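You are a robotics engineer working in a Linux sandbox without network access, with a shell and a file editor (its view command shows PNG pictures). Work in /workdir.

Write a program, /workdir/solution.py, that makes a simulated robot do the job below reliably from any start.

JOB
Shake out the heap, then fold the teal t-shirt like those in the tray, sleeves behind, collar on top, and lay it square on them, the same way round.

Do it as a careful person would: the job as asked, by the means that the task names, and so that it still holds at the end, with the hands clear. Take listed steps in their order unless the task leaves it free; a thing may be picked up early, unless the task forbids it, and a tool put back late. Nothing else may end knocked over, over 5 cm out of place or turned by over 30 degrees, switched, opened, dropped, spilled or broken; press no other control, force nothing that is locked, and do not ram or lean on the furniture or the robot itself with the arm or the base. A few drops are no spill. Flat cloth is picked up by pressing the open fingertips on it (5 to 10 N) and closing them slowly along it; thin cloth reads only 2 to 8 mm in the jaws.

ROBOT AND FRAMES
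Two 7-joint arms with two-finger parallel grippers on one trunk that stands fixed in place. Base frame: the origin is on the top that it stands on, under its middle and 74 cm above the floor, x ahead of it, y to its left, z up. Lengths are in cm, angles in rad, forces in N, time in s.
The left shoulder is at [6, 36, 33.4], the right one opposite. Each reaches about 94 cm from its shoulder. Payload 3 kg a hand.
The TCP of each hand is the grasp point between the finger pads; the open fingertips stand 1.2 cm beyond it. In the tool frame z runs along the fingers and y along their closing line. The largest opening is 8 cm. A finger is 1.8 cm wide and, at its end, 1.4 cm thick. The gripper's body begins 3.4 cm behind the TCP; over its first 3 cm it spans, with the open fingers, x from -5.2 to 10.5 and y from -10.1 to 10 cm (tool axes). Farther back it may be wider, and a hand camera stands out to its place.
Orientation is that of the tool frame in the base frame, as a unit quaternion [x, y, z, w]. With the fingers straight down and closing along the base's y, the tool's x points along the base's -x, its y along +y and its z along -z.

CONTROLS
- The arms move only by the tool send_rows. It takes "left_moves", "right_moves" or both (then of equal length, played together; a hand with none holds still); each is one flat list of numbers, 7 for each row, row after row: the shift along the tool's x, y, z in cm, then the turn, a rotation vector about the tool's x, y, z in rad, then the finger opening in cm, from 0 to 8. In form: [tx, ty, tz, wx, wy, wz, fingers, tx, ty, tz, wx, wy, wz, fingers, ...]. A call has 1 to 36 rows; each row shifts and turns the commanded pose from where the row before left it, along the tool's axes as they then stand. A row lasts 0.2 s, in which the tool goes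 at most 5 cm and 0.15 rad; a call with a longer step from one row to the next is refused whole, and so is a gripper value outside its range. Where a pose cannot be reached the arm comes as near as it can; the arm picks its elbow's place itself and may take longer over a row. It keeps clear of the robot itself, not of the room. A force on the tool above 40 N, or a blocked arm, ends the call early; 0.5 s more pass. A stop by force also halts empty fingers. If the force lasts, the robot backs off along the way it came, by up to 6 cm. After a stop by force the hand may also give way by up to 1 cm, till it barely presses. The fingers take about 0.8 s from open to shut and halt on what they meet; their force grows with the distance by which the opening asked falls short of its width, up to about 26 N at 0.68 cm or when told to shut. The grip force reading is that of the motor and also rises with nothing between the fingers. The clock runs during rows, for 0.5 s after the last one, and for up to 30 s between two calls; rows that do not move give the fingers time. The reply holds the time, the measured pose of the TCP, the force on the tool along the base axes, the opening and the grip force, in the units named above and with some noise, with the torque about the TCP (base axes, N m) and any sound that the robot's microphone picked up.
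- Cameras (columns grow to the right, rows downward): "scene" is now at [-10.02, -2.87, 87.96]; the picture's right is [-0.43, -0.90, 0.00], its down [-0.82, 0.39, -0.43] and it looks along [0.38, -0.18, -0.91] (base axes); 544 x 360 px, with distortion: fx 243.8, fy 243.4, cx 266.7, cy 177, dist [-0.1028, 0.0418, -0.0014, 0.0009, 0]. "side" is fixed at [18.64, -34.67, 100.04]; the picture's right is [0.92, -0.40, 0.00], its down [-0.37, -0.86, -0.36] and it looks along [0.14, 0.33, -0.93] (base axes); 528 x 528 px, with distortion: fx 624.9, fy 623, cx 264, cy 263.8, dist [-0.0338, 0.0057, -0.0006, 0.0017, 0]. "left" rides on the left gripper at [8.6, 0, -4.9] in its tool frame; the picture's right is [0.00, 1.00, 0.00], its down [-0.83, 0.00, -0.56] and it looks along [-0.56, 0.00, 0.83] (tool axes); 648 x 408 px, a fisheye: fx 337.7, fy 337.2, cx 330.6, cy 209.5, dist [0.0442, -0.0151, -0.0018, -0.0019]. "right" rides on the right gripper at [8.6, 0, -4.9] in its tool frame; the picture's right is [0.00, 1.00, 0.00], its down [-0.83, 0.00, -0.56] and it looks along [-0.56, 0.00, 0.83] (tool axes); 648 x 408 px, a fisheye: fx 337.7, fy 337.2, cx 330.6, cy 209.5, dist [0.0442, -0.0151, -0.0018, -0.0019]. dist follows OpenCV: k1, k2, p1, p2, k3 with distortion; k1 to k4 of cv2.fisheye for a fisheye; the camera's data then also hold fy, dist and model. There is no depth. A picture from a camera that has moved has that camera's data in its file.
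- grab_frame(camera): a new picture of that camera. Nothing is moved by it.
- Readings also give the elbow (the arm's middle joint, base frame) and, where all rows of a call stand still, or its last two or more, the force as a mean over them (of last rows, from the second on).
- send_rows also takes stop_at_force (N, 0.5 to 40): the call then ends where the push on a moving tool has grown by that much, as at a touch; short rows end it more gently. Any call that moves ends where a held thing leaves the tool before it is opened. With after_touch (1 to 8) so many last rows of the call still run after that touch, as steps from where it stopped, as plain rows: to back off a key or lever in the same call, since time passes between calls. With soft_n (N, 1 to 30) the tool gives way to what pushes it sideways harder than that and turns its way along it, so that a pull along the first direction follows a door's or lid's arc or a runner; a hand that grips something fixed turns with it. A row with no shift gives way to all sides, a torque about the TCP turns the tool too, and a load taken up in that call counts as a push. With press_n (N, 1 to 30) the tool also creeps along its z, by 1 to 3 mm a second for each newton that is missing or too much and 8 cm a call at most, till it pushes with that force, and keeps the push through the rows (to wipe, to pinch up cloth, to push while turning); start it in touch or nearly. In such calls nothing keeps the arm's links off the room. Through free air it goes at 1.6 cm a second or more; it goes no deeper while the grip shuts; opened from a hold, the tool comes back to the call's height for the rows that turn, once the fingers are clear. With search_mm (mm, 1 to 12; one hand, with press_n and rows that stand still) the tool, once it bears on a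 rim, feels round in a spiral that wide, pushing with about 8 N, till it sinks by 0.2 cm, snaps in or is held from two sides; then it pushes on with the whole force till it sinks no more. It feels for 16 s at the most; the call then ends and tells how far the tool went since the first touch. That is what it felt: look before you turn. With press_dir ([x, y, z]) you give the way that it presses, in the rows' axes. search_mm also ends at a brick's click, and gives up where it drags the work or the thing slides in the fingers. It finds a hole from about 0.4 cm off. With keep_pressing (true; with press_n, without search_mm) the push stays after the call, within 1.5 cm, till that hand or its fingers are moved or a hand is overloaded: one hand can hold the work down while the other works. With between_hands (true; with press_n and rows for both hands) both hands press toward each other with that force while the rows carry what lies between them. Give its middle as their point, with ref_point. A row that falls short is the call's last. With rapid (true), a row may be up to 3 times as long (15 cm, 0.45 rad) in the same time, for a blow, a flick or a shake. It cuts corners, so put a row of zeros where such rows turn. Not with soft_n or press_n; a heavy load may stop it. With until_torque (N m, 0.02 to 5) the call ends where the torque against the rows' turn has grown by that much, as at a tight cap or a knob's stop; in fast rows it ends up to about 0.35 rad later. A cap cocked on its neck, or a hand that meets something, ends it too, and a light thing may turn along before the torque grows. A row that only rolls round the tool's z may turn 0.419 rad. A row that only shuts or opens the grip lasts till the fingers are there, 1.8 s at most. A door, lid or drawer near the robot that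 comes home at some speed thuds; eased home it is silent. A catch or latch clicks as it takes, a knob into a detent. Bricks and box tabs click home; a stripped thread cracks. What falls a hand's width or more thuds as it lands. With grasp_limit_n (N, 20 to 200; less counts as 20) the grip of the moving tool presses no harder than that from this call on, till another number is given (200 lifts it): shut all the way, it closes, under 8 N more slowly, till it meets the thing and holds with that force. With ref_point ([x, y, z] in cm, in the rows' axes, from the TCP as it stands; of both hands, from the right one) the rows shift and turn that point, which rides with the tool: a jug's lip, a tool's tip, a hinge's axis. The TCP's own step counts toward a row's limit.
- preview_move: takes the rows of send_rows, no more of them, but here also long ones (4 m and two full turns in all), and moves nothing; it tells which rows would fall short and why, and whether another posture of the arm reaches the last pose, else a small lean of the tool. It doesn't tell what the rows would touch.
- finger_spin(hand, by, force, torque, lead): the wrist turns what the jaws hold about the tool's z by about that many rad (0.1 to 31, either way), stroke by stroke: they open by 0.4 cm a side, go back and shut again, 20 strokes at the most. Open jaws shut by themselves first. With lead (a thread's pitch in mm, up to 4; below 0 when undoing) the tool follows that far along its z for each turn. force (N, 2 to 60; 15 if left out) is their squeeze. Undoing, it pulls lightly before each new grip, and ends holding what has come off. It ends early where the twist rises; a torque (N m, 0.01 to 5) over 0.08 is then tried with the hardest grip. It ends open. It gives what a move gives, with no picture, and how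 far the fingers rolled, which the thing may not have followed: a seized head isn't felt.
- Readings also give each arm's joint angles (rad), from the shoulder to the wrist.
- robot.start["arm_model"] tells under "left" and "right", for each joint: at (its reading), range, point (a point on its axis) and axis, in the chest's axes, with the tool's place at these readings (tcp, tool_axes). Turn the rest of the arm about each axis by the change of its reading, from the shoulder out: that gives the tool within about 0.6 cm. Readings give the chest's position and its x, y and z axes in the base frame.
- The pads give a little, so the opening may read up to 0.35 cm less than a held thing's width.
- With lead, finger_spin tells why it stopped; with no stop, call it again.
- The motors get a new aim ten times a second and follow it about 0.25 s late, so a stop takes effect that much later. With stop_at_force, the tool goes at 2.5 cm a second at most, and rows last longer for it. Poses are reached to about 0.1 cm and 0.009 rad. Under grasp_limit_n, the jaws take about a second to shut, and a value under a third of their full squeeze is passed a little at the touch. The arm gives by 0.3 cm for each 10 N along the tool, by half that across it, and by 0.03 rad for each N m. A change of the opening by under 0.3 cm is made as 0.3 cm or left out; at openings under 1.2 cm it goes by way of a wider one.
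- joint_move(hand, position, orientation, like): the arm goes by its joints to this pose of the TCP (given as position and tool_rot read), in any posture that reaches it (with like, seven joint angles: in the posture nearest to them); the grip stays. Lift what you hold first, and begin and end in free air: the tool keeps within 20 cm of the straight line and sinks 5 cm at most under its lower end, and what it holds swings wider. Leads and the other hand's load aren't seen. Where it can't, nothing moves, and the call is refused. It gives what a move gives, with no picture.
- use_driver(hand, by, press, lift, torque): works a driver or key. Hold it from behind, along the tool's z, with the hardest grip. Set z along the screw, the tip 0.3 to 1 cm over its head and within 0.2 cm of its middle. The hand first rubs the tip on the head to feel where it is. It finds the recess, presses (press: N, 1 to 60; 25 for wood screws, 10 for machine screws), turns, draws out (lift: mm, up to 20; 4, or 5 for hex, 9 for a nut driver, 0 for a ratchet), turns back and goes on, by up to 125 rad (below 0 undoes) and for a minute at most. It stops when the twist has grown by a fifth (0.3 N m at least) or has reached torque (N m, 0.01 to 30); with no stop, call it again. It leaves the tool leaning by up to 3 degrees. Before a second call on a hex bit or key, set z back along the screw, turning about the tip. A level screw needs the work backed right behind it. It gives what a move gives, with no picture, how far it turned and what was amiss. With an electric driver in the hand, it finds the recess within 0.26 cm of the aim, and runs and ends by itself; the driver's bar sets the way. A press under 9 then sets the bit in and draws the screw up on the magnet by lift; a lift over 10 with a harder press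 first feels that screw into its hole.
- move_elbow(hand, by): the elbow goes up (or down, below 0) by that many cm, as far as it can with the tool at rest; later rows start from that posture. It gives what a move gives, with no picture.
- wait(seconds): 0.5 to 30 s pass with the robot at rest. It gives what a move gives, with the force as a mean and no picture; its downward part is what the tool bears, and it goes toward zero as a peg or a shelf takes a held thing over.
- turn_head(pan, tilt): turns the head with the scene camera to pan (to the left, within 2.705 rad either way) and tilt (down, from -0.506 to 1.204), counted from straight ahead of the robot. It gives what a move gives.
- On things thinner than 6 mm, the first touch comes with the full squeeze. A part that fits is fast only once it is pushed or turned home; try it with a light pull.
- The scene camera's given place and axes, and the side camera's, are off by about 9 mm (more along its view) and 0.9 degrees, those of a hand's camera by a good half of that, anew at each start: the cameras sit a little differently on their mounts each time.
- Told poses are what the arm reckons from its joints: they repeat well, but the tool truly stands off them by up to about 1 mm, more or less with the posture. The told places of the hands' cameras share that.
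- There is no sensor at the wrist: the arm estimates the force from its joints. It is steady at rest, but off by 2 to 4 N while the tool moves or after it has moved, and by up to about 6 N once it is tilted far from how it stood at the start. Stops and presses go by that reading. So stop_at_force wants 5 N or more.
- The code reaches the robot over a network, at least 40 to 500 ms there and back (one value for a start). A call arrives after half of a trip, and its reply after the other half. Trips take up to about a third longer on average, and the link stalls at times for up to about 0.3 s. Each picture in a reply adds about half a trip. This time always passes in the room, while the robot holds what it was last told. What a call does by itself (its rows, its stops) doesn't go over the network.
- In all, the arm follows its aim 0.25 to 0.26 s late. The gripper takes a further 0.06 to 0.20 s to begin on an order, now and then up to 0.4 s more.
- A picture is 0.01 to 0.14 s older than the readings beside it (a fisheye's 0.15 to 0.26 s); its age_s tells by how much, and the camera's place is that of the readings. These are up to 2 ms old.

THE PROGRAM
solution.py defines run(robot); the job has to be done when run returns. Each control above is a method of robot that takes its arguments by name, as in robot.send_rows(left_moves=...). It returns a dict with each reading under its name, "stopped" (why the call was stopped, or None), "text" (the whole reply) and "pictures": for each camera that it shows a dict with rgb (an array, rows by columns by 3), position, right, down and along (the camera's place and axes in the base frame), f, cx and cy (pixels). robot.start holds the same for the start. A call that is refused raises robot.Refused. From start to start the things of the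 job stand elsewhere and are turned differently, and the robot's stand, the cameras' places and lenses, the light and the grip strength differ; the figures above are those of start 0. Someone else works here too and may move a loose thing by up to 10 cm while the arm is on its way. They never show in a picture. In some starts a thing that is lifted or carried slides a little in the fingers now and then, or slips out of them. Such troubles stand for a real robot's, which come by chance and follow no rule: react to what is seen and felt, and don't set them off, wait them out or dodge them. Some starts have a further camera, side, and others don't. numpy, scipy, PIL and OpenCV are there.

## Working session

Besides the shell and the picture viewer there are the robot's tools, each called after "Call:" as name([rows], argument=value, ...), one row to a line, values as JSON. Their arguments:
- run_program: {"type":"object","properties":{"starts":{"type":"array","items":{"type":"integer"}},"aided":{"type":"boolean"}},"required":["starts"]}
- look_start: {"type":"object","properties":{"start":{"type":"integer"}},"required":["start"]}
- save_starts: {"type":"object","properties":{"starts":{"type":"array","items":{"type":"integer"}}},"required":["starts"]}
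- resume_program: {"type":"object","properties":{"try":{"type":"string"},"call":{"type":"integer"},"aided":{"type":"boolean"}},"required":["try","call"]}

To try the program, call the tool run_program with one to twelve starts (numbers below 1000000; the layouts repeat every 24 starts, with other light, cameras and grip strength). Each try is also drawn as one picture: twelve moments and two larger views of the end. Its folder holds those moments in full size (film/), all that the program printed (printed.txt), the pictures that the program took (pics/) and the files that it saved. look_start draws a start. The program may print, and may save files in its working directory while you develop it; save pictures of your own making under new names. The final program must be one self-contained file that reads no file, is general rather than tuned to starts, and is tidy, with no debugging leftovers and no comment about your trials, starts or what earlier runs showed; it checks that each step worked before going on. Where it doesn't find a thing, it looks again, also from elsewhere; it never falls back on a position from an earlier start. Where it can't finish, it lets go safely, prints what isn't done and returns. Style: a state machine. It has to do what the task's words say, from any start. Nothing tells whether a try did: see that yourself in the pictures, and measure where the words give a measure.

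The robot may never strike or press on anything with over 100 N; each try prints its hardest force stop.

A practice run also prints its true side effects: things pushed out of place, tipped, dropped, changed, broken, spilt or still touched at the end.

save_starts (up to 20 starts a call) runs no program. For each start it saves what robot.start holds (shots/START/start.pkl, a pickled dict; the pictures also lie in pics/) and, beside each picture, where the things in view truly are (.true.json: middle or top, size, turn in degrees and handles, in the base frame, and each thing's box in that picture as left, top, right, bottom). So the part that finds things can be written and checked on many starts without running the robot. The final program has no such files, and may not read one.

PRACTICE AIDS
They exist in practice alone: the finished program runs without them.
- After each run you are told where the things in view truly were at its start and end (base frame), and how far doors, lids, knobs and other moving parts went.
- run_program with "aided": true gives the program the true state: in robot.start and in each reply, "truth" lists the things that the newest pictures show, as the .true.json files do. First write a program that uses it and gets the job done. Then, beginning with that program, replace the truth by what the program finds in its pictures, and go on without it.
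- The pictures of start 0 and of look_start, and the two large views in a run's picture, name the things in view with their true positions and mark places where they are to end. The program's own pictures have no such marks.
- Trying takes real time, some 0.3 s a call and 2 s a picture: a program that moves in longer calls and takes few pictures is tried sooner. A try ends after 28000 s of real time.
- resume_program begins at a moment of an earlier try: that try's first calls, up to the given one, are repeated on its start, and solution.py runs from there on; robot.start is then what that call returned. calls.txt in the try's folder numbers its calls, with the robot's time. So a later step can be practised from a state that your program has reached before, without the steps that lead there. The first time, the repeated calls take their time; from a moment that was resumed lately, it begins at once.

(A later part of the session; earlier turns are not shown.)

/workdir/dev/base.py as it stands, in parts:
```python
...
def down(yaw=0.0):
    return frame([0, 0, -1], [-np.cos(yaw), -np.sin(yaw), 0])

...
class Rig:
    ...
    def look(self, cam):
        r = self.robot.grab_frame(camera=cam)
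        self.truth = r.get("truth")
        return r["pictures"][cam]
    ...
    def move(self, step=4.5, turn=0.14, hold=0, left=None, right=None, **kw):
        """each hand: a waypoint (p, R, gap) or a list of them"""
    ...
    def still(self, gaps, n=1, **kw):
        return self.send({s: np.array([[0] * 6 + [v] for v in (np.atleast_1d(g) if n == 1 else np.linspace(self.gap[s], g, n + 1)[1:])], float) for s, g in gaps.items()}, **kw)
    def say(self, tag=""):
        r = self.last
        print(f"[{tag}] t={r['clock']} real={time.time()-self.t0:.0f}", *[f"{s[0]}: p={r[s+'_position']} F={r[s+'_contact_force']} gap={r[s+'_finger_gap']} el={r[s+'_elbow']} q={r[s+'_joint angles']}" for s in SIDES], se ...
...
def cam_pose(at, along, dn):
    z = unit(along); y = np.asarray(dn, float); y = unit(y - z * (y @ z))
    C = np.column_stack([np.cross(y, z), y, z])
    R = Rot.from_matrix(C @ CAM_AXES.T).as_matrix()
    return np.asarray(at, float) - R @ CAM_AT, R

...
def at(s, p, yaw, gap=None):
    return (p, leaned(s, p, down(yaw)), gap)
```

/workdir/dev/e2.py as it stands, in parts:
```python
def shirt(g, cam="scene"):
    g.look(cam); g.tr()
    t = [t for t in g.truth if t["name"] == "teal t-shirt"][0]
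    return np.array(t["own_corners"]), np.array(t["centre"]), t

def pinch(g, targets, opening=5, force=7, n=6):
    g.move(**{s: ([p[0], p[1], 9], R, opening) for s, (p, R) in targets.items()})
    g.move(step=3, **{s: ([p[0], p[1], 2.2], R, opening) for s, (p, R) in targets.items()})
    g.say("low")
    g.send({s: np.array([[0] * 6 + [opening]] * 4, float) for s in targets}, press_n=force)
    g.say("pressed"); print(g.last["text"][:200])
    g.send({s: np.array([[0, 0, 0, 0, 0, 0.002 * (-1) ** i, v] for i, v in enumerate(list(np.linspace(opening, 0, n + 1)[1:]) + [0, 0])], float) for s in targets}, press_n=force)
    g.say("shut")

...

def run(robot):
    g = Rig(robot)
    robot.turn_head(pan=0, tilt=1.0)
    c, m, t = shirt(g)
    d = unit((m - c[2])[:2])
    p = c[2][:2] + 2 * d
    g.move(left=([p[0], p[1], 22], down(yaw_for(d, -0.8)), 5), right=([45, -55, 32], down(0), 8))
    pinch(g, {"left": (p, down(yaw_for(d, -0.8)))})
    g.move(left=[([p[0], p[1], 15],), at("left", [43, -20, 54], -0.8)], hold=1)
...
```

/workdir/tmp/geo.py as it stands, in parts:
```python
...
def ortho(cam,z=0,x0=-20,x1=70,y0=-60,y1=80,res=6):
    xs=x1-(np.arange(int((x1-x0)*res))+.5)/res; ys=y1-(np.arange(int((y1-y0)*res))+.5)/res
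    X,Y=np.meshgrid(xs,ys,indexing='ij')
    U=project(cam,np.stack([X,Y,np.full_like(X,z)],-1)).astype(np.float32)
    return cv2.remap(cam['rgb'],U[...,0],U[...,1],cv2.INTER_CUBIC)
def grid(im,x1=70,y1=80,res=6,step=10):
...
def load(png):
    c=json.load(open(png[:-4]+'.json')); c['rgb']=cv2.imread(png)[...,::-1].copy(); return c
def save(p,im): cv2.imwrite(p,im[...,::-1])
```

Call:
run_program(starts=[0,4,17], aided=true)

```text
start 0: the program ran to its end; ended at 57 s after 30 calls; force stops 0; side effects: none; picture: runs/006_start0/film.png
truly, at the start (base frame, cm): teal t-shirt middle [24.9, -18.8, 3.2], its own corners (two of the hem, then the upper outer ends) [[32.8, -19.4, 0.1], [25.5, -19.2, 0.1], [21.3, -8.3, 0.1], [29.2, -27.2, 0.1]], the middle of its top edge [16.9, -15.4, 0.5], 21% lying open
truly, at the end (base frame, cm): teal t-shirt middle [50.5, -1.9, 0.8], its own corners (two of the hem, then the upper outer ends) [[35.5, -13.8, 0.2], [33.1, 14.4, 0.2], [59.2, 19.8, 1.3], [59.5, -25.9, 0.8]], the middle of its top edge [55.3, -2.5, 0.2], 73% lying open
[[41.7, -11.4, 0.1], [46.9, -9.4, 0.2], [41.5, 14.5, 11.7], [44.2, -27.2, 0.1]], 'neck': [51.6, -3.4, 0.2], 'lies_open': 0.34}
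[low] t=31.6 real=123
   l: p=[42.84, 13.13, 11.99] F=[-0.2, -0.6, -0.2] gap=0.49 el=[15.7, 30.71, 64.1] q=[0.354, 0.091, 0.194, 2.621, -0.038, 0.431, -0.216]
   r: p=[44.07, -25.21, 2.23] F=[2.2, 0.4, 2.0] gap=5.02 el=[24.0, -31.4, 60.29] q=[0.243, 0.349, 0.017, 2.684, -0.08, 0.113, -1.264]
[pressed] t=33.3 real=130
   l: p=[42.84, 13.13, 11.98] F=[-0.2, -0.7, -0.3] gap=0.49 el=[15.7, 30.71, 64.1] q=[0.354, 0.091, 0.194, 2.621, -0.04, 0.431, -0.216]
   r: p=[44.09, -25.22, 1.7] F=[1.7, 0.4, 1.7] gap=5.02 el=[24.5, -31.28, 59.89] q=[0.244, 0.368, 0.014, 2.679, -0.084, 0.099, -1.262]
clock: 33.3
left_position: [42.84, 13.13, 11.98]
left_tool_rot: [0.389, 0.921, -0.001, 0.0]
left_contact_force: [-0.2, -0.7, -0.3]
left_mean force: [-0.24, -0.69, -0.19]
left_torque: [0.08, -0.12, -0.
[shut] t=35.8 real=142
   l: p=[42.84, 13.13, 11.99] F=[-0.3, -0.7, -0.1] gap=0.49 el=[15.7, 30.71, 64.1] q=[0.354, 0.091, 0.194, 2.621, -0.04, 0.431, -0.216]
   r: p=[44.13, -25.22, 1.44] F=[1.1, -1.5, 6.1] gap=0.46 el=[24.7, -31.21, 59.69] q=[0.244, 0.379, 0.014, 2.674, -0.084, 0.096, -1.262]
[spread] t=40.1 real=163
   l: p=[42.08, 17.24, 45.03] F=[-0.2, -0.6, -1.0] gap=0.49 el=[-1.5, 37.5, 65.19] q=[0.332, -0.489, 0.12, 2.253, 0.058, 1.375, -0.374]
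   r: p=[42.02, -23.26, 44.99] F=[2.9, -2.4, 0.9] gap=0.43 el=[-4.4, -35.92, 64.31] q=[0.12, -0.574, 0.171, 2.318, 0.094, 1.389, -0.555]
  TRUTH  {'centre': [43.2, -2.0, 33.3], 'top_z': 45.8, 'own_corners': [[43.2, -15.3, 11.9], [43.7, 14.5, 14.6], [40.8, 18.6, 44.8], [40.6, -24.9, 43.7]], 'neck': [46.6, -2.5, 35.1], 'lies_open': 0.18}
[near] t=42.9 real=174
   l: p=[27.02, 17.29, 28.11] F=[-0.9, 0.0, 0.3] gap=0.49 el=[-6.8, 39.61, 63.31] q=[0.443, -0.658, 0.278, 2.763, 0.152, 1.279, -0.22]
   r: p=[26.87, -23.27, 28.14] F=[3.9, 0.3, 0.4] gap=0.43 el=[-9.32, -37.11, 62.29] q=[0.232, -0.726, 0.304, 2.794, 0.162, 1.408, -0.424]
  TRUTH  {'centre': [50.5, -1.9, 0.8], 'top_z': 3.4, 'own_corners': [[35.5, -13.8, 0.2], [33.1, 14.4, 0.2], [59.2, 19.8, 1.3], [59.5, -25.9, 0.8]], 'neck': [55.3, -2.5, 0.2], 'lies_open': 0.73}
[end] t=51.3 real=206
   l: p=[49.97, 45.12, 34.97] F=[-0.7, 0.0, -0.5] gap=4.98 el=[4.1, 36.4, 66.0] q=[-0.12, -0.311, -0.079, 2.358, -0.024, 1.094, -0.187]
   r: p=[44.95, -55.17, 31.93] F=[3.5, 1.5, 0.9] gap=4.95 el=[3.49, -35.89, 66.01] q=[-0.36, -0.325, -0.094, 2.452, -0.031, 1.019, -0.435]

start 4: the program ran to its end; ended at 52 s after 30 calls; force stops 0; side effects: none; picture: runs/006_start4/film.png
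truly, at the start (base frame, cm): teal t-shirt middle [35.5, -21.8, 3.2], its own corners (two of the hem, then the upper outer ends) [[43.4, -21.2, 0.1], [36.2, -22.2, 0.1], [30.3, -12.1, 0.1], [41.2, -29.4, 0.1]], the middle of its top edge [27.1, -19.8, 0.5], 20% lying open
truly, at the end (base frame, cm): teal t-shirt middle [52.7, -4.1, 1.1], its own corners (two of the hem, then the upper outer ends) [[38.9, -21.0, 0.2], [40.2, 7.5, 0.1], [59.2, 18.9, 0.9], [58.0, -24.4, 0.6]], the middle of its top edge [58.7, -2.2, 0.2], 60% lying open
3, -20.7, 0.2], [39.7, -15.9, 3.8], [41.5, 13.7, 11.1], [49.2, -25.9, 0.1]], 'neck': [46.8, -2.8, 0.2], 'lies_open': 0.33}
[low] t=28.3 real=112
   l: p=[42.89, 12.08, 11.91] F=[-1.1, -1.7, -0.1] gap=0.49 el=[16.02, 30.3, 64.0] q=[0.394, 0.106, 0.175, 2.602, -0.033, 0.435, -0.199]
   r: p=[48.83, -23.92, 2.23] F=[-1.2, -1.4, 0.8] gap=4.99 el=[26.1, -33.01, 58.99] q=[0.096, 0.419, 0.129, 2.532, -0.234, 0.197, -1.295]
[pressed] t=29.9 real=119
   l: p=[42.89, 12.09, 11.91] F=[-1.0, -1.9, -0.2] gap=0.49 el=[16.02, 30.3, 64.0] q=[0.394, 0.106, 0.175, 2.602, -0.033, 0.435, -0.199]
   r: p=[48.83, -23.9, 1.67] F=[0.0, -1.3, 0.3] gap=4.99 el=[26.6, -32.89, 58.6] q=[0.105, 0.436, 0.12, 2.525, -0.241, 0.185, -1.288]
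clock: 29.9
left_position: [42.89, 12.09, 11.91]
left_tool_rot: [0.387, 0.922, -0.002, 0.0]
left_contact_force: [-1.0, -1.9, -0.2]
left_mean force: [-1.02, -1.87, -0.07]
left_torque: [0.17, -0.04, -0.
[shut] t=32.2 real=131
   l: p=[42.88, 12.09, 11.91] F=[-1.1, -2.1, -0.2] gap=0.49 el=[16.02, 30.3, 64.0] q=[0.394, 0.106, 0.175, 2.602, -0.033, 0.435, -0.199]
   r: p=[48.95, -23.91, 1.5] F=[-0.8, -1.5, 6.7] gap=0.41 el=[26.79, -32.79, 58.39] q=[0.11, 0.445, 0.113, 2.52, -0.248, 0.182, -1.283]
[spread] t=36.5 real=155
   l: p=[42.02, 16.72, 45.0] F=[-0.7, -2.0, -0.4] gap=0.49 el=[-1.18, 37.8, 65.21] q=[0.361, -0.482, 0.106, 2.25, 0.049, 1.37, -0.361]
   r: p=[41.98, -22.79, 44.96] F=[-1.3, -2.0, -0.5] gap=0.38 el=[-5.0, -33.1, 64.01] q=[-0.042, -0.592, 0.304, 2.311, 0.175, 1.401, -0.613]
  TRUTH  {'centre': [43.1, -4.0, 35.5], 'top_z': 46.0, 'own_corners': [[43.3, -20.8, 18.6], [41.5, 8.6, 15.9], [40.7, 18.4, 44.2], [40.7, -24.0, 44.2]], 'neck': [47.1, -2.5, 34.0], 'lies_open': 0.17}
[near] t=38.9 real=170
   l: p=[26.97, 16.62, 24.09] F=[0.2, -3.9, 1.3] gap=0.49 el=[-3.29, 38.11, 64.71] q=[0.469, -0.532, 0.283, 2.786, 0.141, 1.178, -0.176]
   r: p=[27.04, -22.83, 24.13] F=[0.4, -0.7, 0.9] gap=0.38 el=[-6.41, -32.51, 63.4] q=[0.049, -0.609, 0.524, 2.793, 0.234, 1.356, -0.482]
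  TRUTH  {'centre': [52.7, -4.1, 1.1], 'top_z': 3.6, 'own_corners': [[38.9, -21.0, 0.2], [40.2, 7.5, 0.1], [59.2, 18.9, 0.9], [58.0, -24.4, 0.6]], 'neck': [58.7, -2.2, 0.2], 'lies_open': 0.6}
[end] t=47.2 real=207
   l: p=[49.82, 44.99, 35.09] F=[-0.2, -3.3, 0.6] gap=5.02 el=[3.81, 36.59, 66.01] q=[-0.098, -0.318, -0.096, 2.361, -0.038, 1.094, -0.168]
   r: p=[44.92, -55.0, 32.01] F=[0.5, 0.1, -0.4] gap=4.99 el=[4.5, -33.58, 65.9] q=[-0.6, -0.333, 0.138, 2.456, 0.056, 1.019, -0.494]

start 17: the program ran to its end; ended at 51 s after 30 calls; force stops 0; side effects: none; picture: runs/006_start17/film.png
truly, at the start (base frame, cm): teal t-shirt middle [35.2, -27.6, 3.2], its own corners (two of the hem, then the upper outer ends) [[42.9, -25.7, 0.1], [35.9, -27.8, 0.1], [28.5, -18.8, 0.1], [42.0, -34.1, 0.1]], the middle of its top edge [26.5, -26.9, 0.5], 21% lying open
truly, at the end (base frame, cm): teal t-shirt middle [50.9, -2.6, 0.7], its own corners (two of the hem, then the upper outer ends) [[35.5, -15.1, 0.2], [33.8, 13.5, 0.2], [60.9, 19.9, 1.1], [59.7, -26.5, 0.2]], the middle of its top edge [54.8, -3.1, 0.2], 74% lying open
, 0.2], [38.3, -14.1, 0.2], [41.6, 14.5, 11.3], [54.4, -24.5, 0.3]], 'neck': [46.9, -2.1, 0.2], 'lies_open': 0.29}
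[low] t=28.2 real=137
   l: p=[42.95, 12.98, 11.99] F=[-0.1, -0.9, 0.8] gap=0.48 el=[15.7, 30.48, 64.09] q=[0.396, 0.094, 0.155, 2.615, -0.024, 0.436, -0.229]
   r: p=[53.85, -22.57, 2.14] F=[-0.5, -1.1, -0.5] gap=4.99 el=[27.69, -31.29, 57.31] q=[0.187, 0.494, 0.068, 2.363, -0.126, 0.286, -1.501]
[pressed] t=29.8 real=148
   l: p=[42.94, 12.98, 12.0] F=[-0.1, -1.0, 0.8] gap=0.48 el=[15.7, 30.48, 64.09] q=[0.396, 0.094, 0.155, 2.615, -0.024, 0.436, -0.229]
   r: p=[53.92, -22.56, 1.55] F=[-1.7, 1.4, 9.7] gap=5.02 el=[28.1, -31.21, 56.91] q=[0.187, 0.511, 0.068, 2.354, -0.127, 0.281, -1.499]
clock: 29.8
left_position: [42.94, 12.98, 12.0]
left_tool_rot: [0.391, 0.921, -0.001, -0.001]
left_contact_force: [-0.1, -1.0, 0.8]
left_mean force: [-0.16, -0.98, 0.83]
left_torque: [0.09, 0.1, -0.12
[shut] t=32.0 real=165
   l: p=[42.94, 12.98, 12.0] F=[-0.1, -1.0, 0.8] gap=0.48 el=[15.68, 30.61, 64.11] q=[0.396, 0.094, 0.155, 2.615, -0.024, 0.436, -0.229]
   r: p=[53.96, -22.55, 1.58] F=[-1.7, -1.3, 7.8] gap=0.31 el=[28.1, -31.21, 56.91] q=[0.188, 0.511, 0.066, 2.356, -0.127, 0.278, -1.494]
[spread] t=36.0 real=194
   l: p=[41.95, 17.1, 45.1] F=[-0.3, -0.8, 0.3] gap=0.48 el=[-1.39, 37.98, 65.2] q=[0.365, -0.489, 0.098, 2.253, 0.044, 1.375, -0.353]
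   r: p=[42.02, -23.21, 44.92] F=[-0.5, -0.2, -1.9] gap=0.31 el=[-4.5, -35.4, 64.29] q=[0.093, -0.574, 0.194, 2.316, 0.112, 1.393, -0.572]
  TRUTH  {'centre': [43.4, -2.6, 33.8], 'top_z': 46.3, 'own_corners': [[44.2, -16.1, 12.3], [41.5, 13.1, 14.6], [40.6, 18.6, 44.4], [40.5, -25.3, 43.5]], 'neck': [46.1, -3.0, 35.5], 'lies_open': 0.16}
[near] t=38.4 real=207
   l: p=[26.99, 17.22, 27.68] F=[1.6, 0.0, 0.7] gap=0.46 el=[-6.42, 40.0, 63.39] q=[0.475, -0.653, 0.253, 2.773, 0.138, 1.255, -0.204]
   r: p=[26.99, -23.22, 27.66] F=[-0.8, 0.4, -0.9] gap=0.31 el=[-8.01, -36.01, 62.91] q=[0.201, -0.677, 0.34, 2.77, 0.159, 1.429, -0.428]
  TRUTH  {'centre': [50.9, -2.6, 0.7], 'top_z': 2.9, 'own_corners': [[35.5, -15.1, 0.2], [33.8, 13.5, 0.2], [60.9, 19.9, 1.1], [59.7, -26.5, 0.2]], 'neck': [54.8, -3.1, 0.2], 'lies_open': 0.74}
[end] t=46.5 real=238
   l: p=[49.96, 45.07, 34.95] F=[0.4, -0.9, 1.8] gap=5.04 el=[4.0, 36.71, 66.0] q=[-0.087, -0.312, -0.108, 2.36, -0.035, 1.093, -0.175]
   r: p=[45.11, -54.96, 31.92] F=[-1.6, 0.6, 0.2] gap=5.04 el=[3.71, -35.7, 65.98] q=[-0.384, -0.323, -0.065, 2.452, -0.023, 1.014, -0.433]
```

```bash
cd /workdir/tmp; python3 -c "
from geo import *
import glob
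rows=[]
for s in (0,4,17):
  d=f'../runs/006_start{s}/pics/'
  a=load(sorted(glob.glob(d+'*left.png'))[-1]); b=load(sorted(glob.glob(d+'*side.png'))[-2]); c=load(sorted(glob.glob(d+'*scene.png'))[-2])
  o=grid(ortho(a,0.3,15,70,-40,35,9),70,35,9)
  h=o.shape[0]
  rows.append(np.hstack([o,cv2.resize(b['rgb'],(h,h)),cv2.resize(c['rgb'][:,92:452],(h,h))]))
im=np.vstack(rows)
save('o.png',np.clip(255*(im/255.)**0.7,0,255).astype(np.uint8))
"
```

```text
(no output)
```

View /workdir/tmp/o.png

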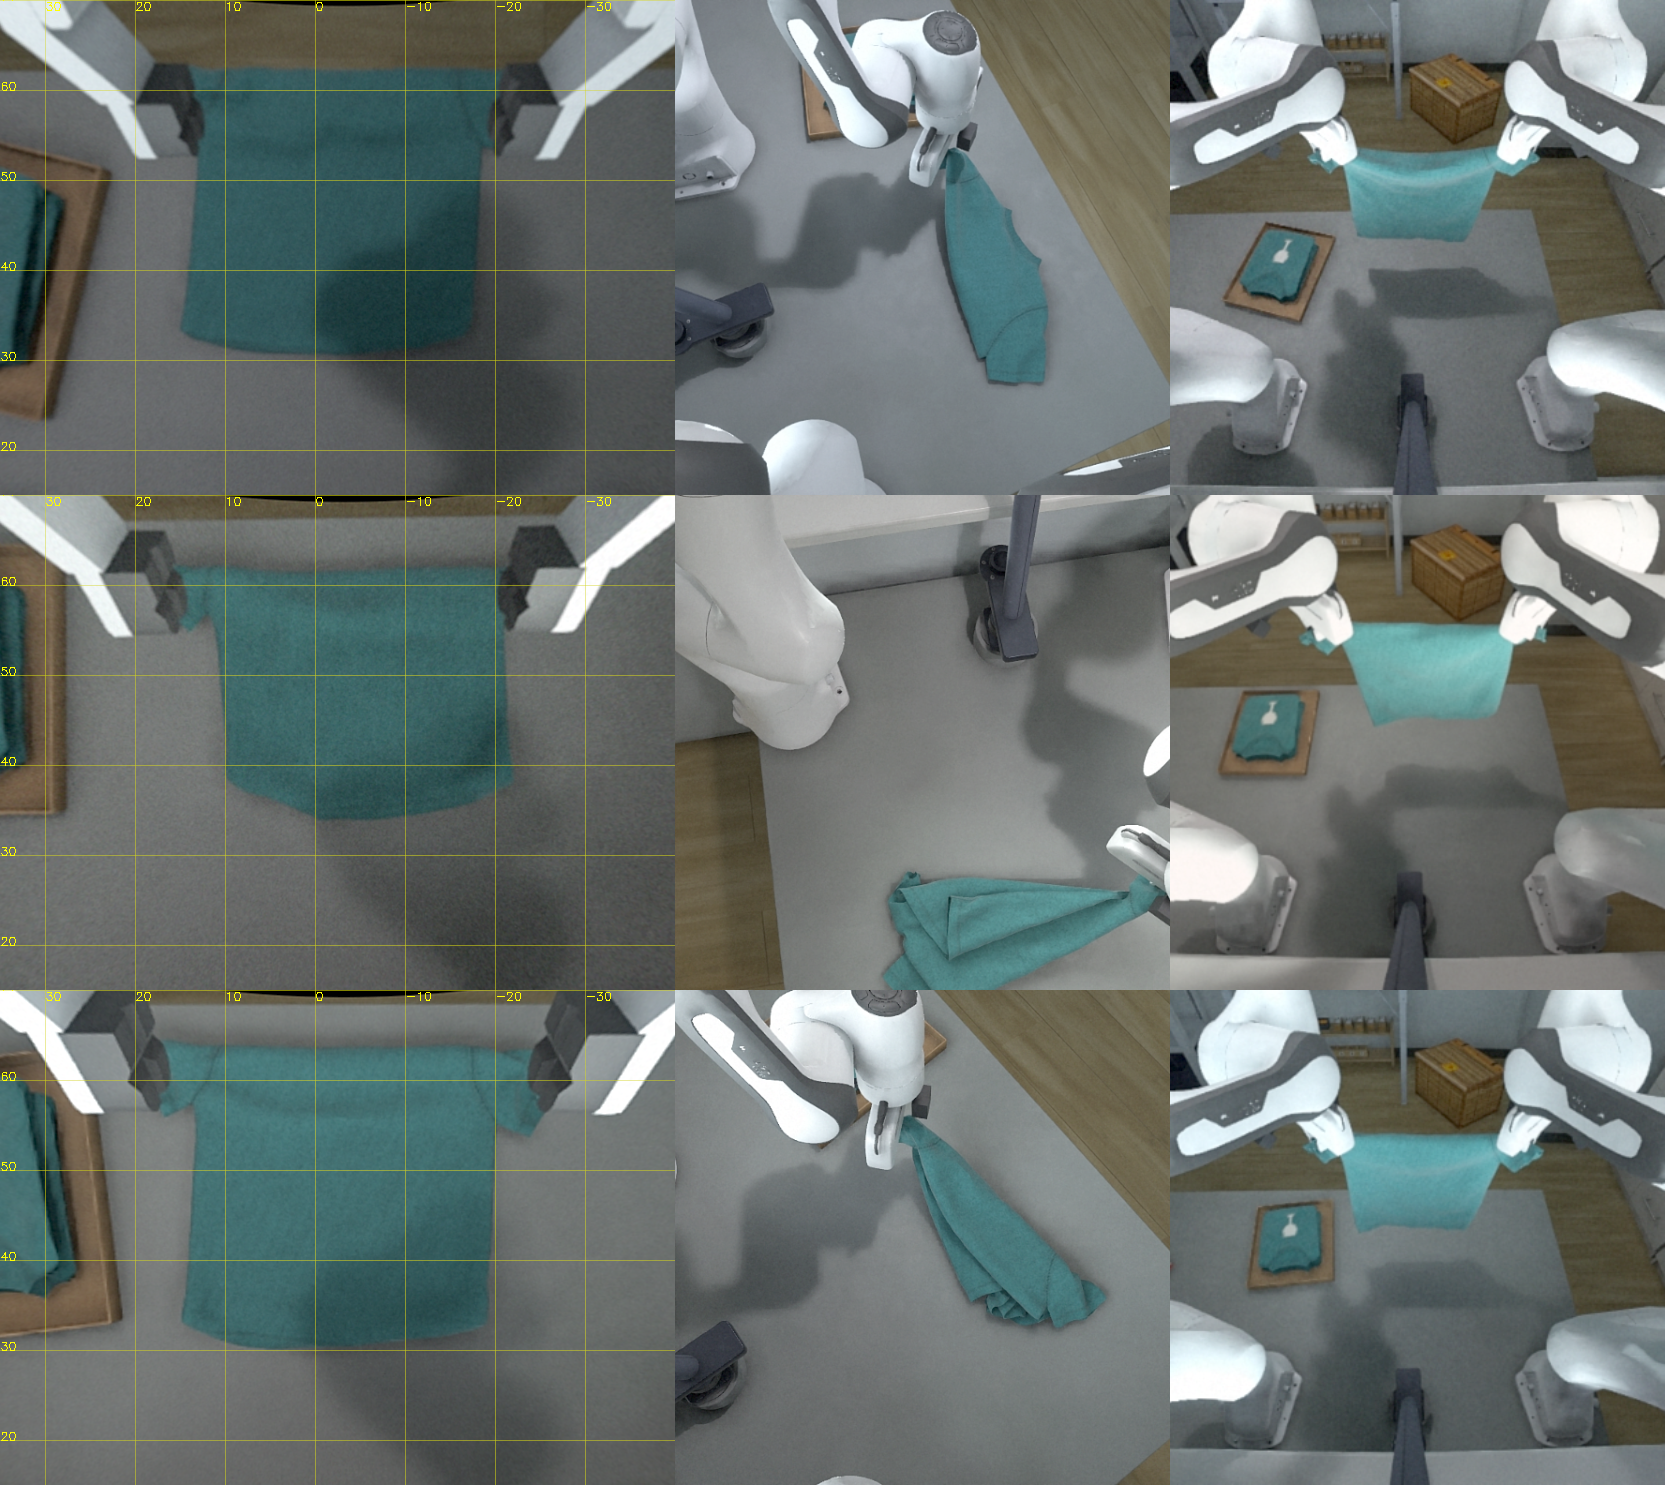

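```bash
cd /workdir; python3 - <<'E'
s=open('/workdir/dev/e2.py').read()
s=s[:s.index('def run(')]
s=s.replace('; print(g.last["text"][:200])','')
open('/workdir/dev/lib2.py','w').write(s)
E
cat > dev/e3.py <<'E'
def run(robot):
    g = Rig(robot)
    c, m, t = shirt(g)
    l, r = (c[0], c[1]) if c[0][1] > c[1][1] else (c[1], c[0])
    l = l[:2] + [0.5, -0.5]; r = r[:2] + [0.5, 0.5]
    pinch(g, {"left": (l, down(-0.8)), "right": (r, down(0.8))}, opening=4)
    h = np.linalg.norm(l - r) / 2 
    y0 = -2
    def both(x, z):
        return at("left", [x, y0 + h, z], -0.8), at("right", [x, y0 - h, z], 0.8)
    def go(pts, **kw):
        w = [both(*p) for p in pts]
        g.move(left=[a for a, b in w], right=[b for a, b in w], **kw)
    go([(38, 15), (55, 52)], hold=2)
    g.say("spread")
    c, m, t = shirt(g)
    drop = 52 - t["neck"][2]
    go([(62, drop + 4), (62, drop - 1), (48, drop * .6), (33, 10), (19, 3)], hold=1)
    g.say("laid")
    g.still({"left": 4, "right": 4})
    g.move(left=[at("left", [22, y0 + h, 12], -0.8), ([50, 45, 35], down(0))], right=[at("right", [22, y0 - h, 12], 0.8), ([45, -55, 32], down(0))])
    c, m, t = shirt(g)
    g.look("side")
    g.say("end")
    g.move(left=cam_pose([46, y0, 50], [0, 0, -1], [1, 0, 0]) + (8,))
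    g.look("left")
    g.move(left=cam_pose([55, y0, 30], [0, 0, -1], [1, 0, 0]) + (8,))
    g.look("left")
E
cat dev/base.py dev/lib2.py dev/e3.py > solution.py
```

```text
(no output)
```

Call:
resume_program(try="006_start17", call=28, aided=true)

```text
start 17: the program ran to its end; ended at 70 s after 16 calls; force stops 0; side effects: none; picture: runs/007_start17/film.png
truly, at the start (base frame, cm): teal t-shirt middle [35.2, -27.6, 3.2], its own corners (two of the hem, then the upper outer ends) [[42.9, -25.7, 0.1], [35.9, -27.8, 0.1], [28.5, -18.8, 0.1], [42.0, -34.1, 0.1]], the middle of its top edge [26.5, -26.9, 0.5], 21% lying open
truly, at the end (base frame, cm): teal t-shirt middle [37.1, -5.1, 0.6], its own corners (two of the hem, then the upper outer ends) [[19.2, -17.8, 0.1], [20.5, 11.6, 0.2], [47.6, 13.0, 0.8], [40.9, -19.5, 0.1]], the middle of its top edge [56.4, -8.3, 0.2], 81% lying open; folded teal t-shirt middle [45.6, 34.8, 1.4], turned 96.0 degrees; t-shirt tray middle [46.3, 35.4, 1.2], turned 97.0 degrees; folded teal t-shirt middle [46.8, 35.9, 3.5], turned 98.0 degrees
  TRUTH  {'centre': [50.9, -2.6, 0.7], 'top_z': 2.9, 'own_corners': [[35.5, -15.1, 0.2], [33.8, 13.5, 0.2], [60.9, 19.9, 1.1], [59.7, -26.5, 0.2]], 'neck': [54.8, -3.1, 0.2], 'lies_open': 0.74}
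[low] t=52.2 real=8
   l: p=[34.24, 13.11, 2.13] F=[-0.5, -0.5, 1.8] gap=4.03 el=[21.11, 26.49, 60.79] q=[0.532, 0.323, 0.058, 2.768, -0.377, 0.056, 0.162]
   r: p=[36.0, -14.57, 2.16] F=[-1.1, 0.5, -1.8] gap=4.03 el=[22.5, -28.51, 60.61] q=[0.365, 0.333, 0.131, 2.742, -0.515, 0.08, 0.197]
[pressed] t=53.7 real=13
   l: p=[34.27, 13.12, 1.77] F=[-0.5, -0.6, 1.9] gap=4.03 el=[21.41, 26.19, 60.51] q=[0.545, 0.337, 0.045, 2.765, -0.38, 0.045, 0.168]
   r: p=[36.06, -14.56, 1.62] F=[-1.1, 0.8, 8.3] gap=4.03 el=[23.01, -28.3, 60.19] q=[0.374, 0.356, 0.117, 2.735, -0.524, 0.063, 0.201]
[shut] t=55.9 real=27
   l: p=[34.33, 13.05, 1.48] F=[-1.5, -1.4, 7.3] gap=0.31 el=[21.8, 26.21, 60.29] q=[0.531, 0.351, 0.054, 2.758, -0.379, 0.037, 0.159]
   r: p=[36.01, -14.51, 1.66] F=[-1.6, 3.0, 7.1] gap=0.43 el=[22.91, -28.11, 60.22] q=[0.391, 0.354, 0.103, 2.735, -0.529, 0.063, 0.208]
[spread] t=59.8 real=47
   l: p=[54.98, 11.9, 51.75] F=[-0.5, -1.6, 1.6] gap=0.31 el=[12.41, 32.61, 65.21] q=[0.175, -0.031, 0.276, 1.627, 0.012, 1.55, -0.353]
   r: p=[54.85, -15.93, 51.7] F=[-0.5, 0.6, -0.6] gap=0.43 el=[10.61, -33.02, 65.59] q=[0.0, -0.098, 0.367, 1.698, 0.031, 1.534, -0.435]
  TRUTH  {'centre': [55.9, -4.3, 34.2], 'top_z': 52.4, 'own_corners': [[53.9, -16.7, 50.2], [55.1, 11.8, 50.3], [52.3, 13.3, 20.9], [52.0, -15.1, 22.5]], 'neck': [58.0, -7.4, 15.7], 'lies_open': 0.16}
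[laid] t=64.6 real=76
   l: p=[21.53, 11.67, 3.95] F=[0.4, -3.0, 0.2] gap=0.29 el=[16.6, 26.3, 62.69] q=[0.487, 0.213, 0.463, 2.782, -0.257, 0.571, 0.408]
   r: p=[20.75, -15.67, 3.98] F=[-1.3, 1.7, -0.9] gap=0.41 el=[18.39, -27.71, 62.51] q=[0.272, 0.241, 0.6, 2.784, -0.264, 0.726, 0.347]
  TRUTH  {'centre': [37.1, -5.1, 0.6], 'top_z': 3.6, 'own_corners': [[19.2, -17.8, 0.1], [20.5, 11.6, 0.2], [47.6, 13.0, 0.8], [40.9, -19.5, 0.1]], 'neck': [56.4, -8.3, 0.2], 'lies_open': 0.81}
[end] t=66.7 real=86
   l: p=[21.65, 11.8, 5.08] F=[-0.5, -1.2, 0.6] gap=3.98 el=[15.4, 26.88, 63.29] q=[0.469, 0.169, 0.489, 2.786, -0.201, 0.614, 0.363]
   r: p=[21.31, -15.72, 7.95] F=[-0.6, 0.7, -0.8] gap=4.01 el=[12.69, -29.09, 64.61] q=[0.227, 0.056, 0.689, 2.806, -0.068, 0.834, 0.182]
```

```bash
cd /workdir; python3 tmp/sheet.py 007; cat runs/007*/calls.txt | tr '\n' ';'
```

```text
7 pictures
1 1.4 s turn_head;2 1.6 s grab_frame;3 4.0 s send_rows;4 5.2 s send_rows;5 6.7 s send_rows;6 8.1 s send_rows;7 10.9 s send_rows;8 14.6 s send_rows;9 17.4 s send_rows;10 17.5 s grab_frame;11 21.5 s send_rows;12 21.6 s grab_frame;13 21.9 s grab_frame;14 25.4 s send_rows;15 25.6 s grab_frame;16 27.0 s send_rows;17 28.2 s send_rows;18 29.8 s send_rows;19 32.0 s send_rows;20 33.3 s send_rows;21 36.0 s send_rows;22 36.2 s grab_frame;23 38.4 s send_rows;24 41.4 s send_rows;25 42.7 s send_rows;26 46.5 s send_rows;27 46.7 s grab_frame;28 46.9 s grab_frame;29 47.2 s grab_frame;30 50.2 s send_rows;31 52.2 s send_rows;32 53.7 s send_rows;33 55.9 s send_rows;34 59.8 s send_rows;35 60.0 s grab_frame;36 64.6 s send_rows;37 65.8 s send_rows;38 66.7 s send_rows;39 66.9 s grab_frame;40 67.1 s grab_frame;41 68.6 s send_rows;42 68.8 s grab_frame;43 69.7 s send_rows;44 69.9 s grab_frame;
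```

View /workdir/tmp/o.png

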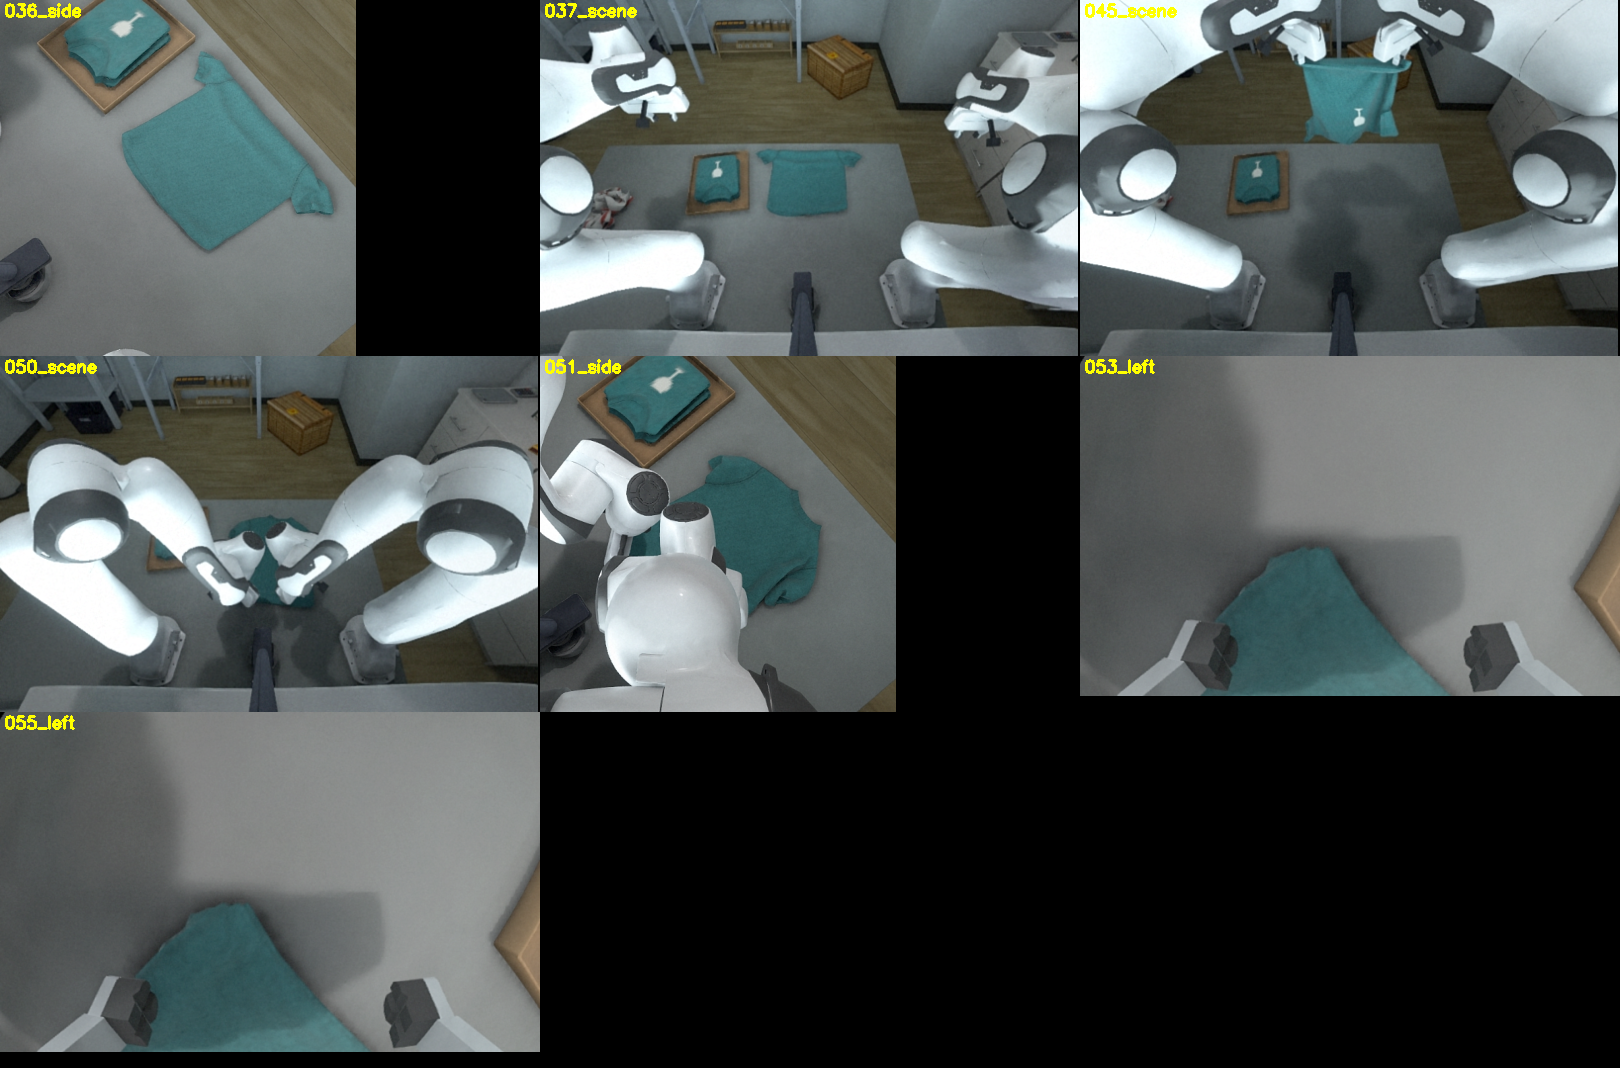

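```bash
cd /workdir; cat > dev/e4.py <<'E'
import pickle
def run(robot):
    g = Rig(robot)
    g.move(left=([45, 25, 25], down(-1.57), 8), right=([45, -25, 25], down(1.57), 8))
    g.say("a")
    def pv(l, r, n=1):
        rows = {}
        for s, (p, R) in (("left", l), ("right", r)):
            rows[s + "_moves"] = [float(v) for v in g.rows(s, [(np.array(p, float), R, 8)]).ravel()]
        return robot.preview_move(**rows)
    r = pv(([45, 3, 10], down(-1.57)), ([45, -3, 10], down(1.57)))
    print(r)
    r = pv(([45, 13, 10], down(-1.57)), ([45, -13, 10], down(1.57)))
    print(r)
    r = pv(([95, 13, 10], down(-1.57)), ([12, -30, 10], down(1.57)))
    print(r)
    r = g.move(left=([45, 3, 15], down(-1.57), 8), right=([45, -3, 15], down(1.57), 8))
    print(r["text"])
    g.look("scene"); g.look("side")
    r = g.move(left=([45, 15, 15], down(-1.57), 8), right=([45, -15, 15], down(1.57), 8))
    print(r["text"][:400])
    print(robot.move_elbow(hand="left", by=5)["text"][:500])
E
cat dev/base.py dev/e4.py > solution.py
```

```text
(no output)
```

Call:
run_program(starts=[0])

```text
start 0: the program ran to its end; ended at 11 s after 9 calls; force stops 0; side effects: none; picture: runs/008_start0/film.png
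truly, at the start (base frame, cm): teal t-shirt middle [24.9, -18.8, 3.2], its own corners (two of the hem, then the upper outer ends) [[32.8, -19.4, 0.1], [25.5, -19.2, 0.1], [21.3, -8.3, 0.1], [29.2, -27.2, 0.1]], the middle of its top edge [16.9, -15.4, 0.5], 21% lying open
truly, at the end (base frame, cm): teal t-shirt middle [24.9, -18.8, 3.2], its own corners (two of the hem, then the upper outer ends) [[32.8, -19.4, 0.1], [25.5, -19.2, 0.1], [21.3, -8.3, 0.1], [29.2, -27.2, 0.1]], the middle of its top edge [16.9, -15.4, 0.5], 21% lying open; folded teal t-shirt middle [40.9, 39.8, 3.5], turned 77.0 degrees; folded teal t-shirt middle [39.9, 39.9, 1.4], turned 75.0 degrees; t-shirt tray middle [40.3, 39.4, 1.2], turned 76.0 degrees
es': {}}
  TEXT ['stops so far: 1', 'stopped in row 6 (left hand): the arm was blocked (arm near the other arm); the commanded pose is now the measured one']
stopped: stopped in row 6 (left hand): the arm was blocked (arm near the other arm); the commanded pose is now the measured one
clock: 7.4
left_position: [45.1, 7.03, 16.83]
left_tool_rot: [0.705, 0.71, 0.002, -0.004]
left_contact_force: [1.0, -0.5, -1.3]
left_torque: [0.09, 0.06, -0.01]
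left_finger_gap: 7.99
left_finger_force: 0.0
left_joint angles: [-0.236, 0.14, 0.862, 2.431, -0.19, 0.635, -0.787]
left_elbow: [16.89, 32.2, 63.88]
left hand out of reach, approached as far as the arm can: row 6 (row 6: the arm would meet the other arm; short by 1.1 cm and 0.0 rad)
right_position: [45.0, -6.97, 16.81]
right_tool_rot: [-0.706, 0.708, -0.001, -0.002]
right_contact_force: [-0.8, -1.1, 0.2]
right_torque: [0.29, 0.04, 0.03]
right_finger_gap: 7.99
right_finger_force: 0.1
right_joint angles: [0.387, 0.091, 0.25, 2.438, -0.042, 0.618, -0.899]
right_elbow: [15.29, -30.0, 64.11]
right hand out of reach, approached as far as the arm can: row 6 (row 6: the arm would meet the other arm; short by 1.1 cm and 0.0 rad)
left joints allow a turn about the tool's z of: [3.491, -2.793]
right joints allow a turn about the tool's z of: [2.967, -2.793]
chest position: [0.02, 0.0, 33.41]
chest axes: [[1.0, 0.0, 0.0], [0.0, 1.0, 0.0], [0.0, 0.0, 1.0]]
head pan, tilt: [-0.447, 1.131]
stops so far: 1
stopped in row 6 (left hand): the arm was blocked (arm near the other arm); the commanded pose is now the measured one
  TEXT ['stops so far: 1']
clock: 9.8
left_position: [44.99, 15.08, 14.98]
left_tool_rot: [0.708, 0.706, -0.001, 0.002]
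left_contact_force: [0.1, 0.4, 0.3]
left_torque: [-0.04, 0.01, 0.08]
left_finger_gap: 7.99
left_finger_force: 0.1
left_joint angles: [-0.342, 0.037, 0.826, 2.594, -0.049, 0.52, -1.049]
left_elbow: [14.4, 32.5, 64.78]
right_position: [45.03, -15.16, 15.08]
right_tool_rot: [0.707, -0.707, 0.001, -0.001]
righ
clock: 10.9
left_position: [44.99, 15.04, 15.0]
left_tool_rot: [0.708, 0.707, 0.001, 0.0]
left_contact_force: [0.2, 0.6, -0.2]
left_torque: [-0.12, 0.01, 0.11]
left_finger_gap: 7.99
left_finger_force: 0.0
left_joint angles: [-0.34, 0.037, 0.826, 2.592, -0.056, 0.524, -1.04]
left_elbow: [14.4, 32.5, 64.78]
left hand out of reach, approached as far as the arm can: row 1
right_position: [45.06, -15.12, 15.1]
right_tool_rot: [-0.707, 0.707, -0.001, -0.001]
right_contact_force: [2.8, 0.6, -0.2]
right
```

```bash
cd /workdir; cut -c1-900 runs/008*/printed.txt | head -60
```

```text
[a] t=3.1 real=2
   l: p=[45.0, 25.04, 25.05] F=[-0.6, 0.3, 0.0] gap=7.99 el=[4.29, 37.69, 66.01] q=[0.384, -0.319, -0.112, 2.642, -0.045, 0.812, -1.269]
   r: p=[44.95, -24.95, 25.04] F=[0.4, -2.9, -0.3] gap=7.99 el=[4.0, -36.22, 66.0] q=[0.241, -0.318, 0.035, 2.642, 0.014, 0.813, -1.311]
{'stopped': None, 'text': 'left hand would fall short: row 1 (row 1: the arm would meet the other arm; short by 1.2 cm and 0.0 rad; another posture of the arm reaches the last pose)\nright hand would fall short: row 1 (row 1: the arm would meet the other arm; short by 1.2 cm and 0.0 rad; another posture of the arm reaches the last pose)', 'left hand would fall short': 'row 1 (row 1: the arm would meet the other arm; short by 1.2 cm and 0.0 rad; another posture of the arm reaches the last pose)', 'right hand would fall short': 'row 1 (row 1: the arm would meet the other arm; short by 1.2 cm and 0.0 rad; another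 posture of the arm reaches the last pose)', 'pictures': {}}
{'stopped': None, 'text': 'every row is in reach', 'every row is in reach': '', 'pictures': {}}
{'stopped': None, 'text': 'left hand would fall short: row 1 (row 1: the arm is stretched; short by 11.7 cm and 0.0 rad; no clear posture reaches the last pose from here)\nright hand would fall short: row 1 (row 1: joint 4 at its end (1 is at the shoulder); short by 19.8 cm and 0.0 rad; no clear posture reaches the last pose from here)', 'left hand would fall short': 'row 1 (row 1: the arm is stretched; short by 11.7 cm and 0.0 rad; no clear posture reaches the last pose from here)', 'right hand would fall short': 'row 1 (row 1: joint 4 at its end (1 is at the shoulder); short by 19.8 cm and 0.0 rad; no clear posture reaches the last pose from here)', 'pictures': {}}
  TEXT ['stops so far: 1', 'stopped in row 6 (left hand): the arm was blocked (arm near the other arm); the commanded pose is now the measured one']
stopped: stopped in row 6 (left hand): the arm was blocked (arm near the other arm); the commanded pose is now the measured one
clock: 7.4
left_position: [45.1, 7.03, 16.83]
left_tool_rot: [0.705, 0.71, 0.002, -0.004]
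left_contact_force: [1.0, -0.5, -1.3]
left_torque: [0.09, 0.06, -0.01]
left_finger_gap: 7.99
left_finger_force: 0.0
left_joint angles: [-0.236, 0.14, 0.862, 2.431, -0.19, 0.635, -0.787]
left_elbow: [16.89, 32.2, 63.88]
left hand out of reach, approached as far as the arm can: row 6 (row 6: the arm would meet the other arm; short by 1.1 cm and 0.0 rad)
right_position: [45.0, -6.97, 16.81]
right_tool_rot: [-0.706, 0.708, -0.001, -0.002]
right_contact_force: [-0.8, -1.1, 0.2]
right_torque: [0.29, 0.04, 0.03]
right_finger_gap: 7.99
right_finger_force: 0.1
right_joint angles: [0.387, 0.091, 0.25, 2.438, -0.042, 0.618, -0.899]
right_elbow: [15.29, -30.0, 64.11]
right hand out of reach, approached as far as the arm can: row 6 (row 6: the arm would meet the other arm; short by 1.1 cm and 0.0 rad)
left joints allow a turn about the tool's z of: [3.491, -2.793]
right joints allow a turn about the tool's z of: [2.967, -2.793]
chest position: [0.02, 0.0, 33.41]
chest axes: [[1.0, 0.0, 0.0], [0.0, 1.0, 0.0], [0.0, 0.0, 1.0]]
head pan, tilt: [-0.447, 1.131]
stops so far: 1
stopped in row 6 (left hand): the arm was blocked (arm near the other arm); the commanded pose is now the measured one
  TEXT ['stops so far: 1']
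clock: 9.8
left_position: [44.99, 15.08, 14.98]
left_tool_rot: [0.708, 0.706, -0.001, 0.002]
left_contact_force: [0.1, 0.4, 0.3]
left_torque: [-0.04, 0.01, 0.08]
left_finger_gap: 7.99
left_finger_force: 0.1
left_joint angles: [-0.342, 0.037, 0.826, 2.594, -0.049, 0.52, -1.049]
left_elbow: [14.4, 32.5, 64.78]
right_position: [45.03, -15.16, 15.08]
right_tool_rot: [0.707, -0.707, 0.001, -0.001]
righ
clock: 10.9
left_position: [44.99, 15.04, 15.0]
left_tool_rot: [0.708, 0.707, 0.001, 0.0]
left_contact_force: [0.2, 0.6, -0.2]
left_torque: [-0.12, 0.01, 0.11]
left_finger_gap: 7.99
left_finger_force: 0.0
left_joint angles: [-0.34, 0.037, 0.826, 2.592, -0.056, 0.524, -1.04]
left_elbow: [14.4, 32.5, 64.78]
left hand out of reach, approached as far as the arm can: row 1
right_position: [45.06, -15.12, 15.1]
right_tool_rot: [-0.707, 0.707, -0.001, -0.001]
right_contact_force: [2.8, 0.6, -0.2]
```

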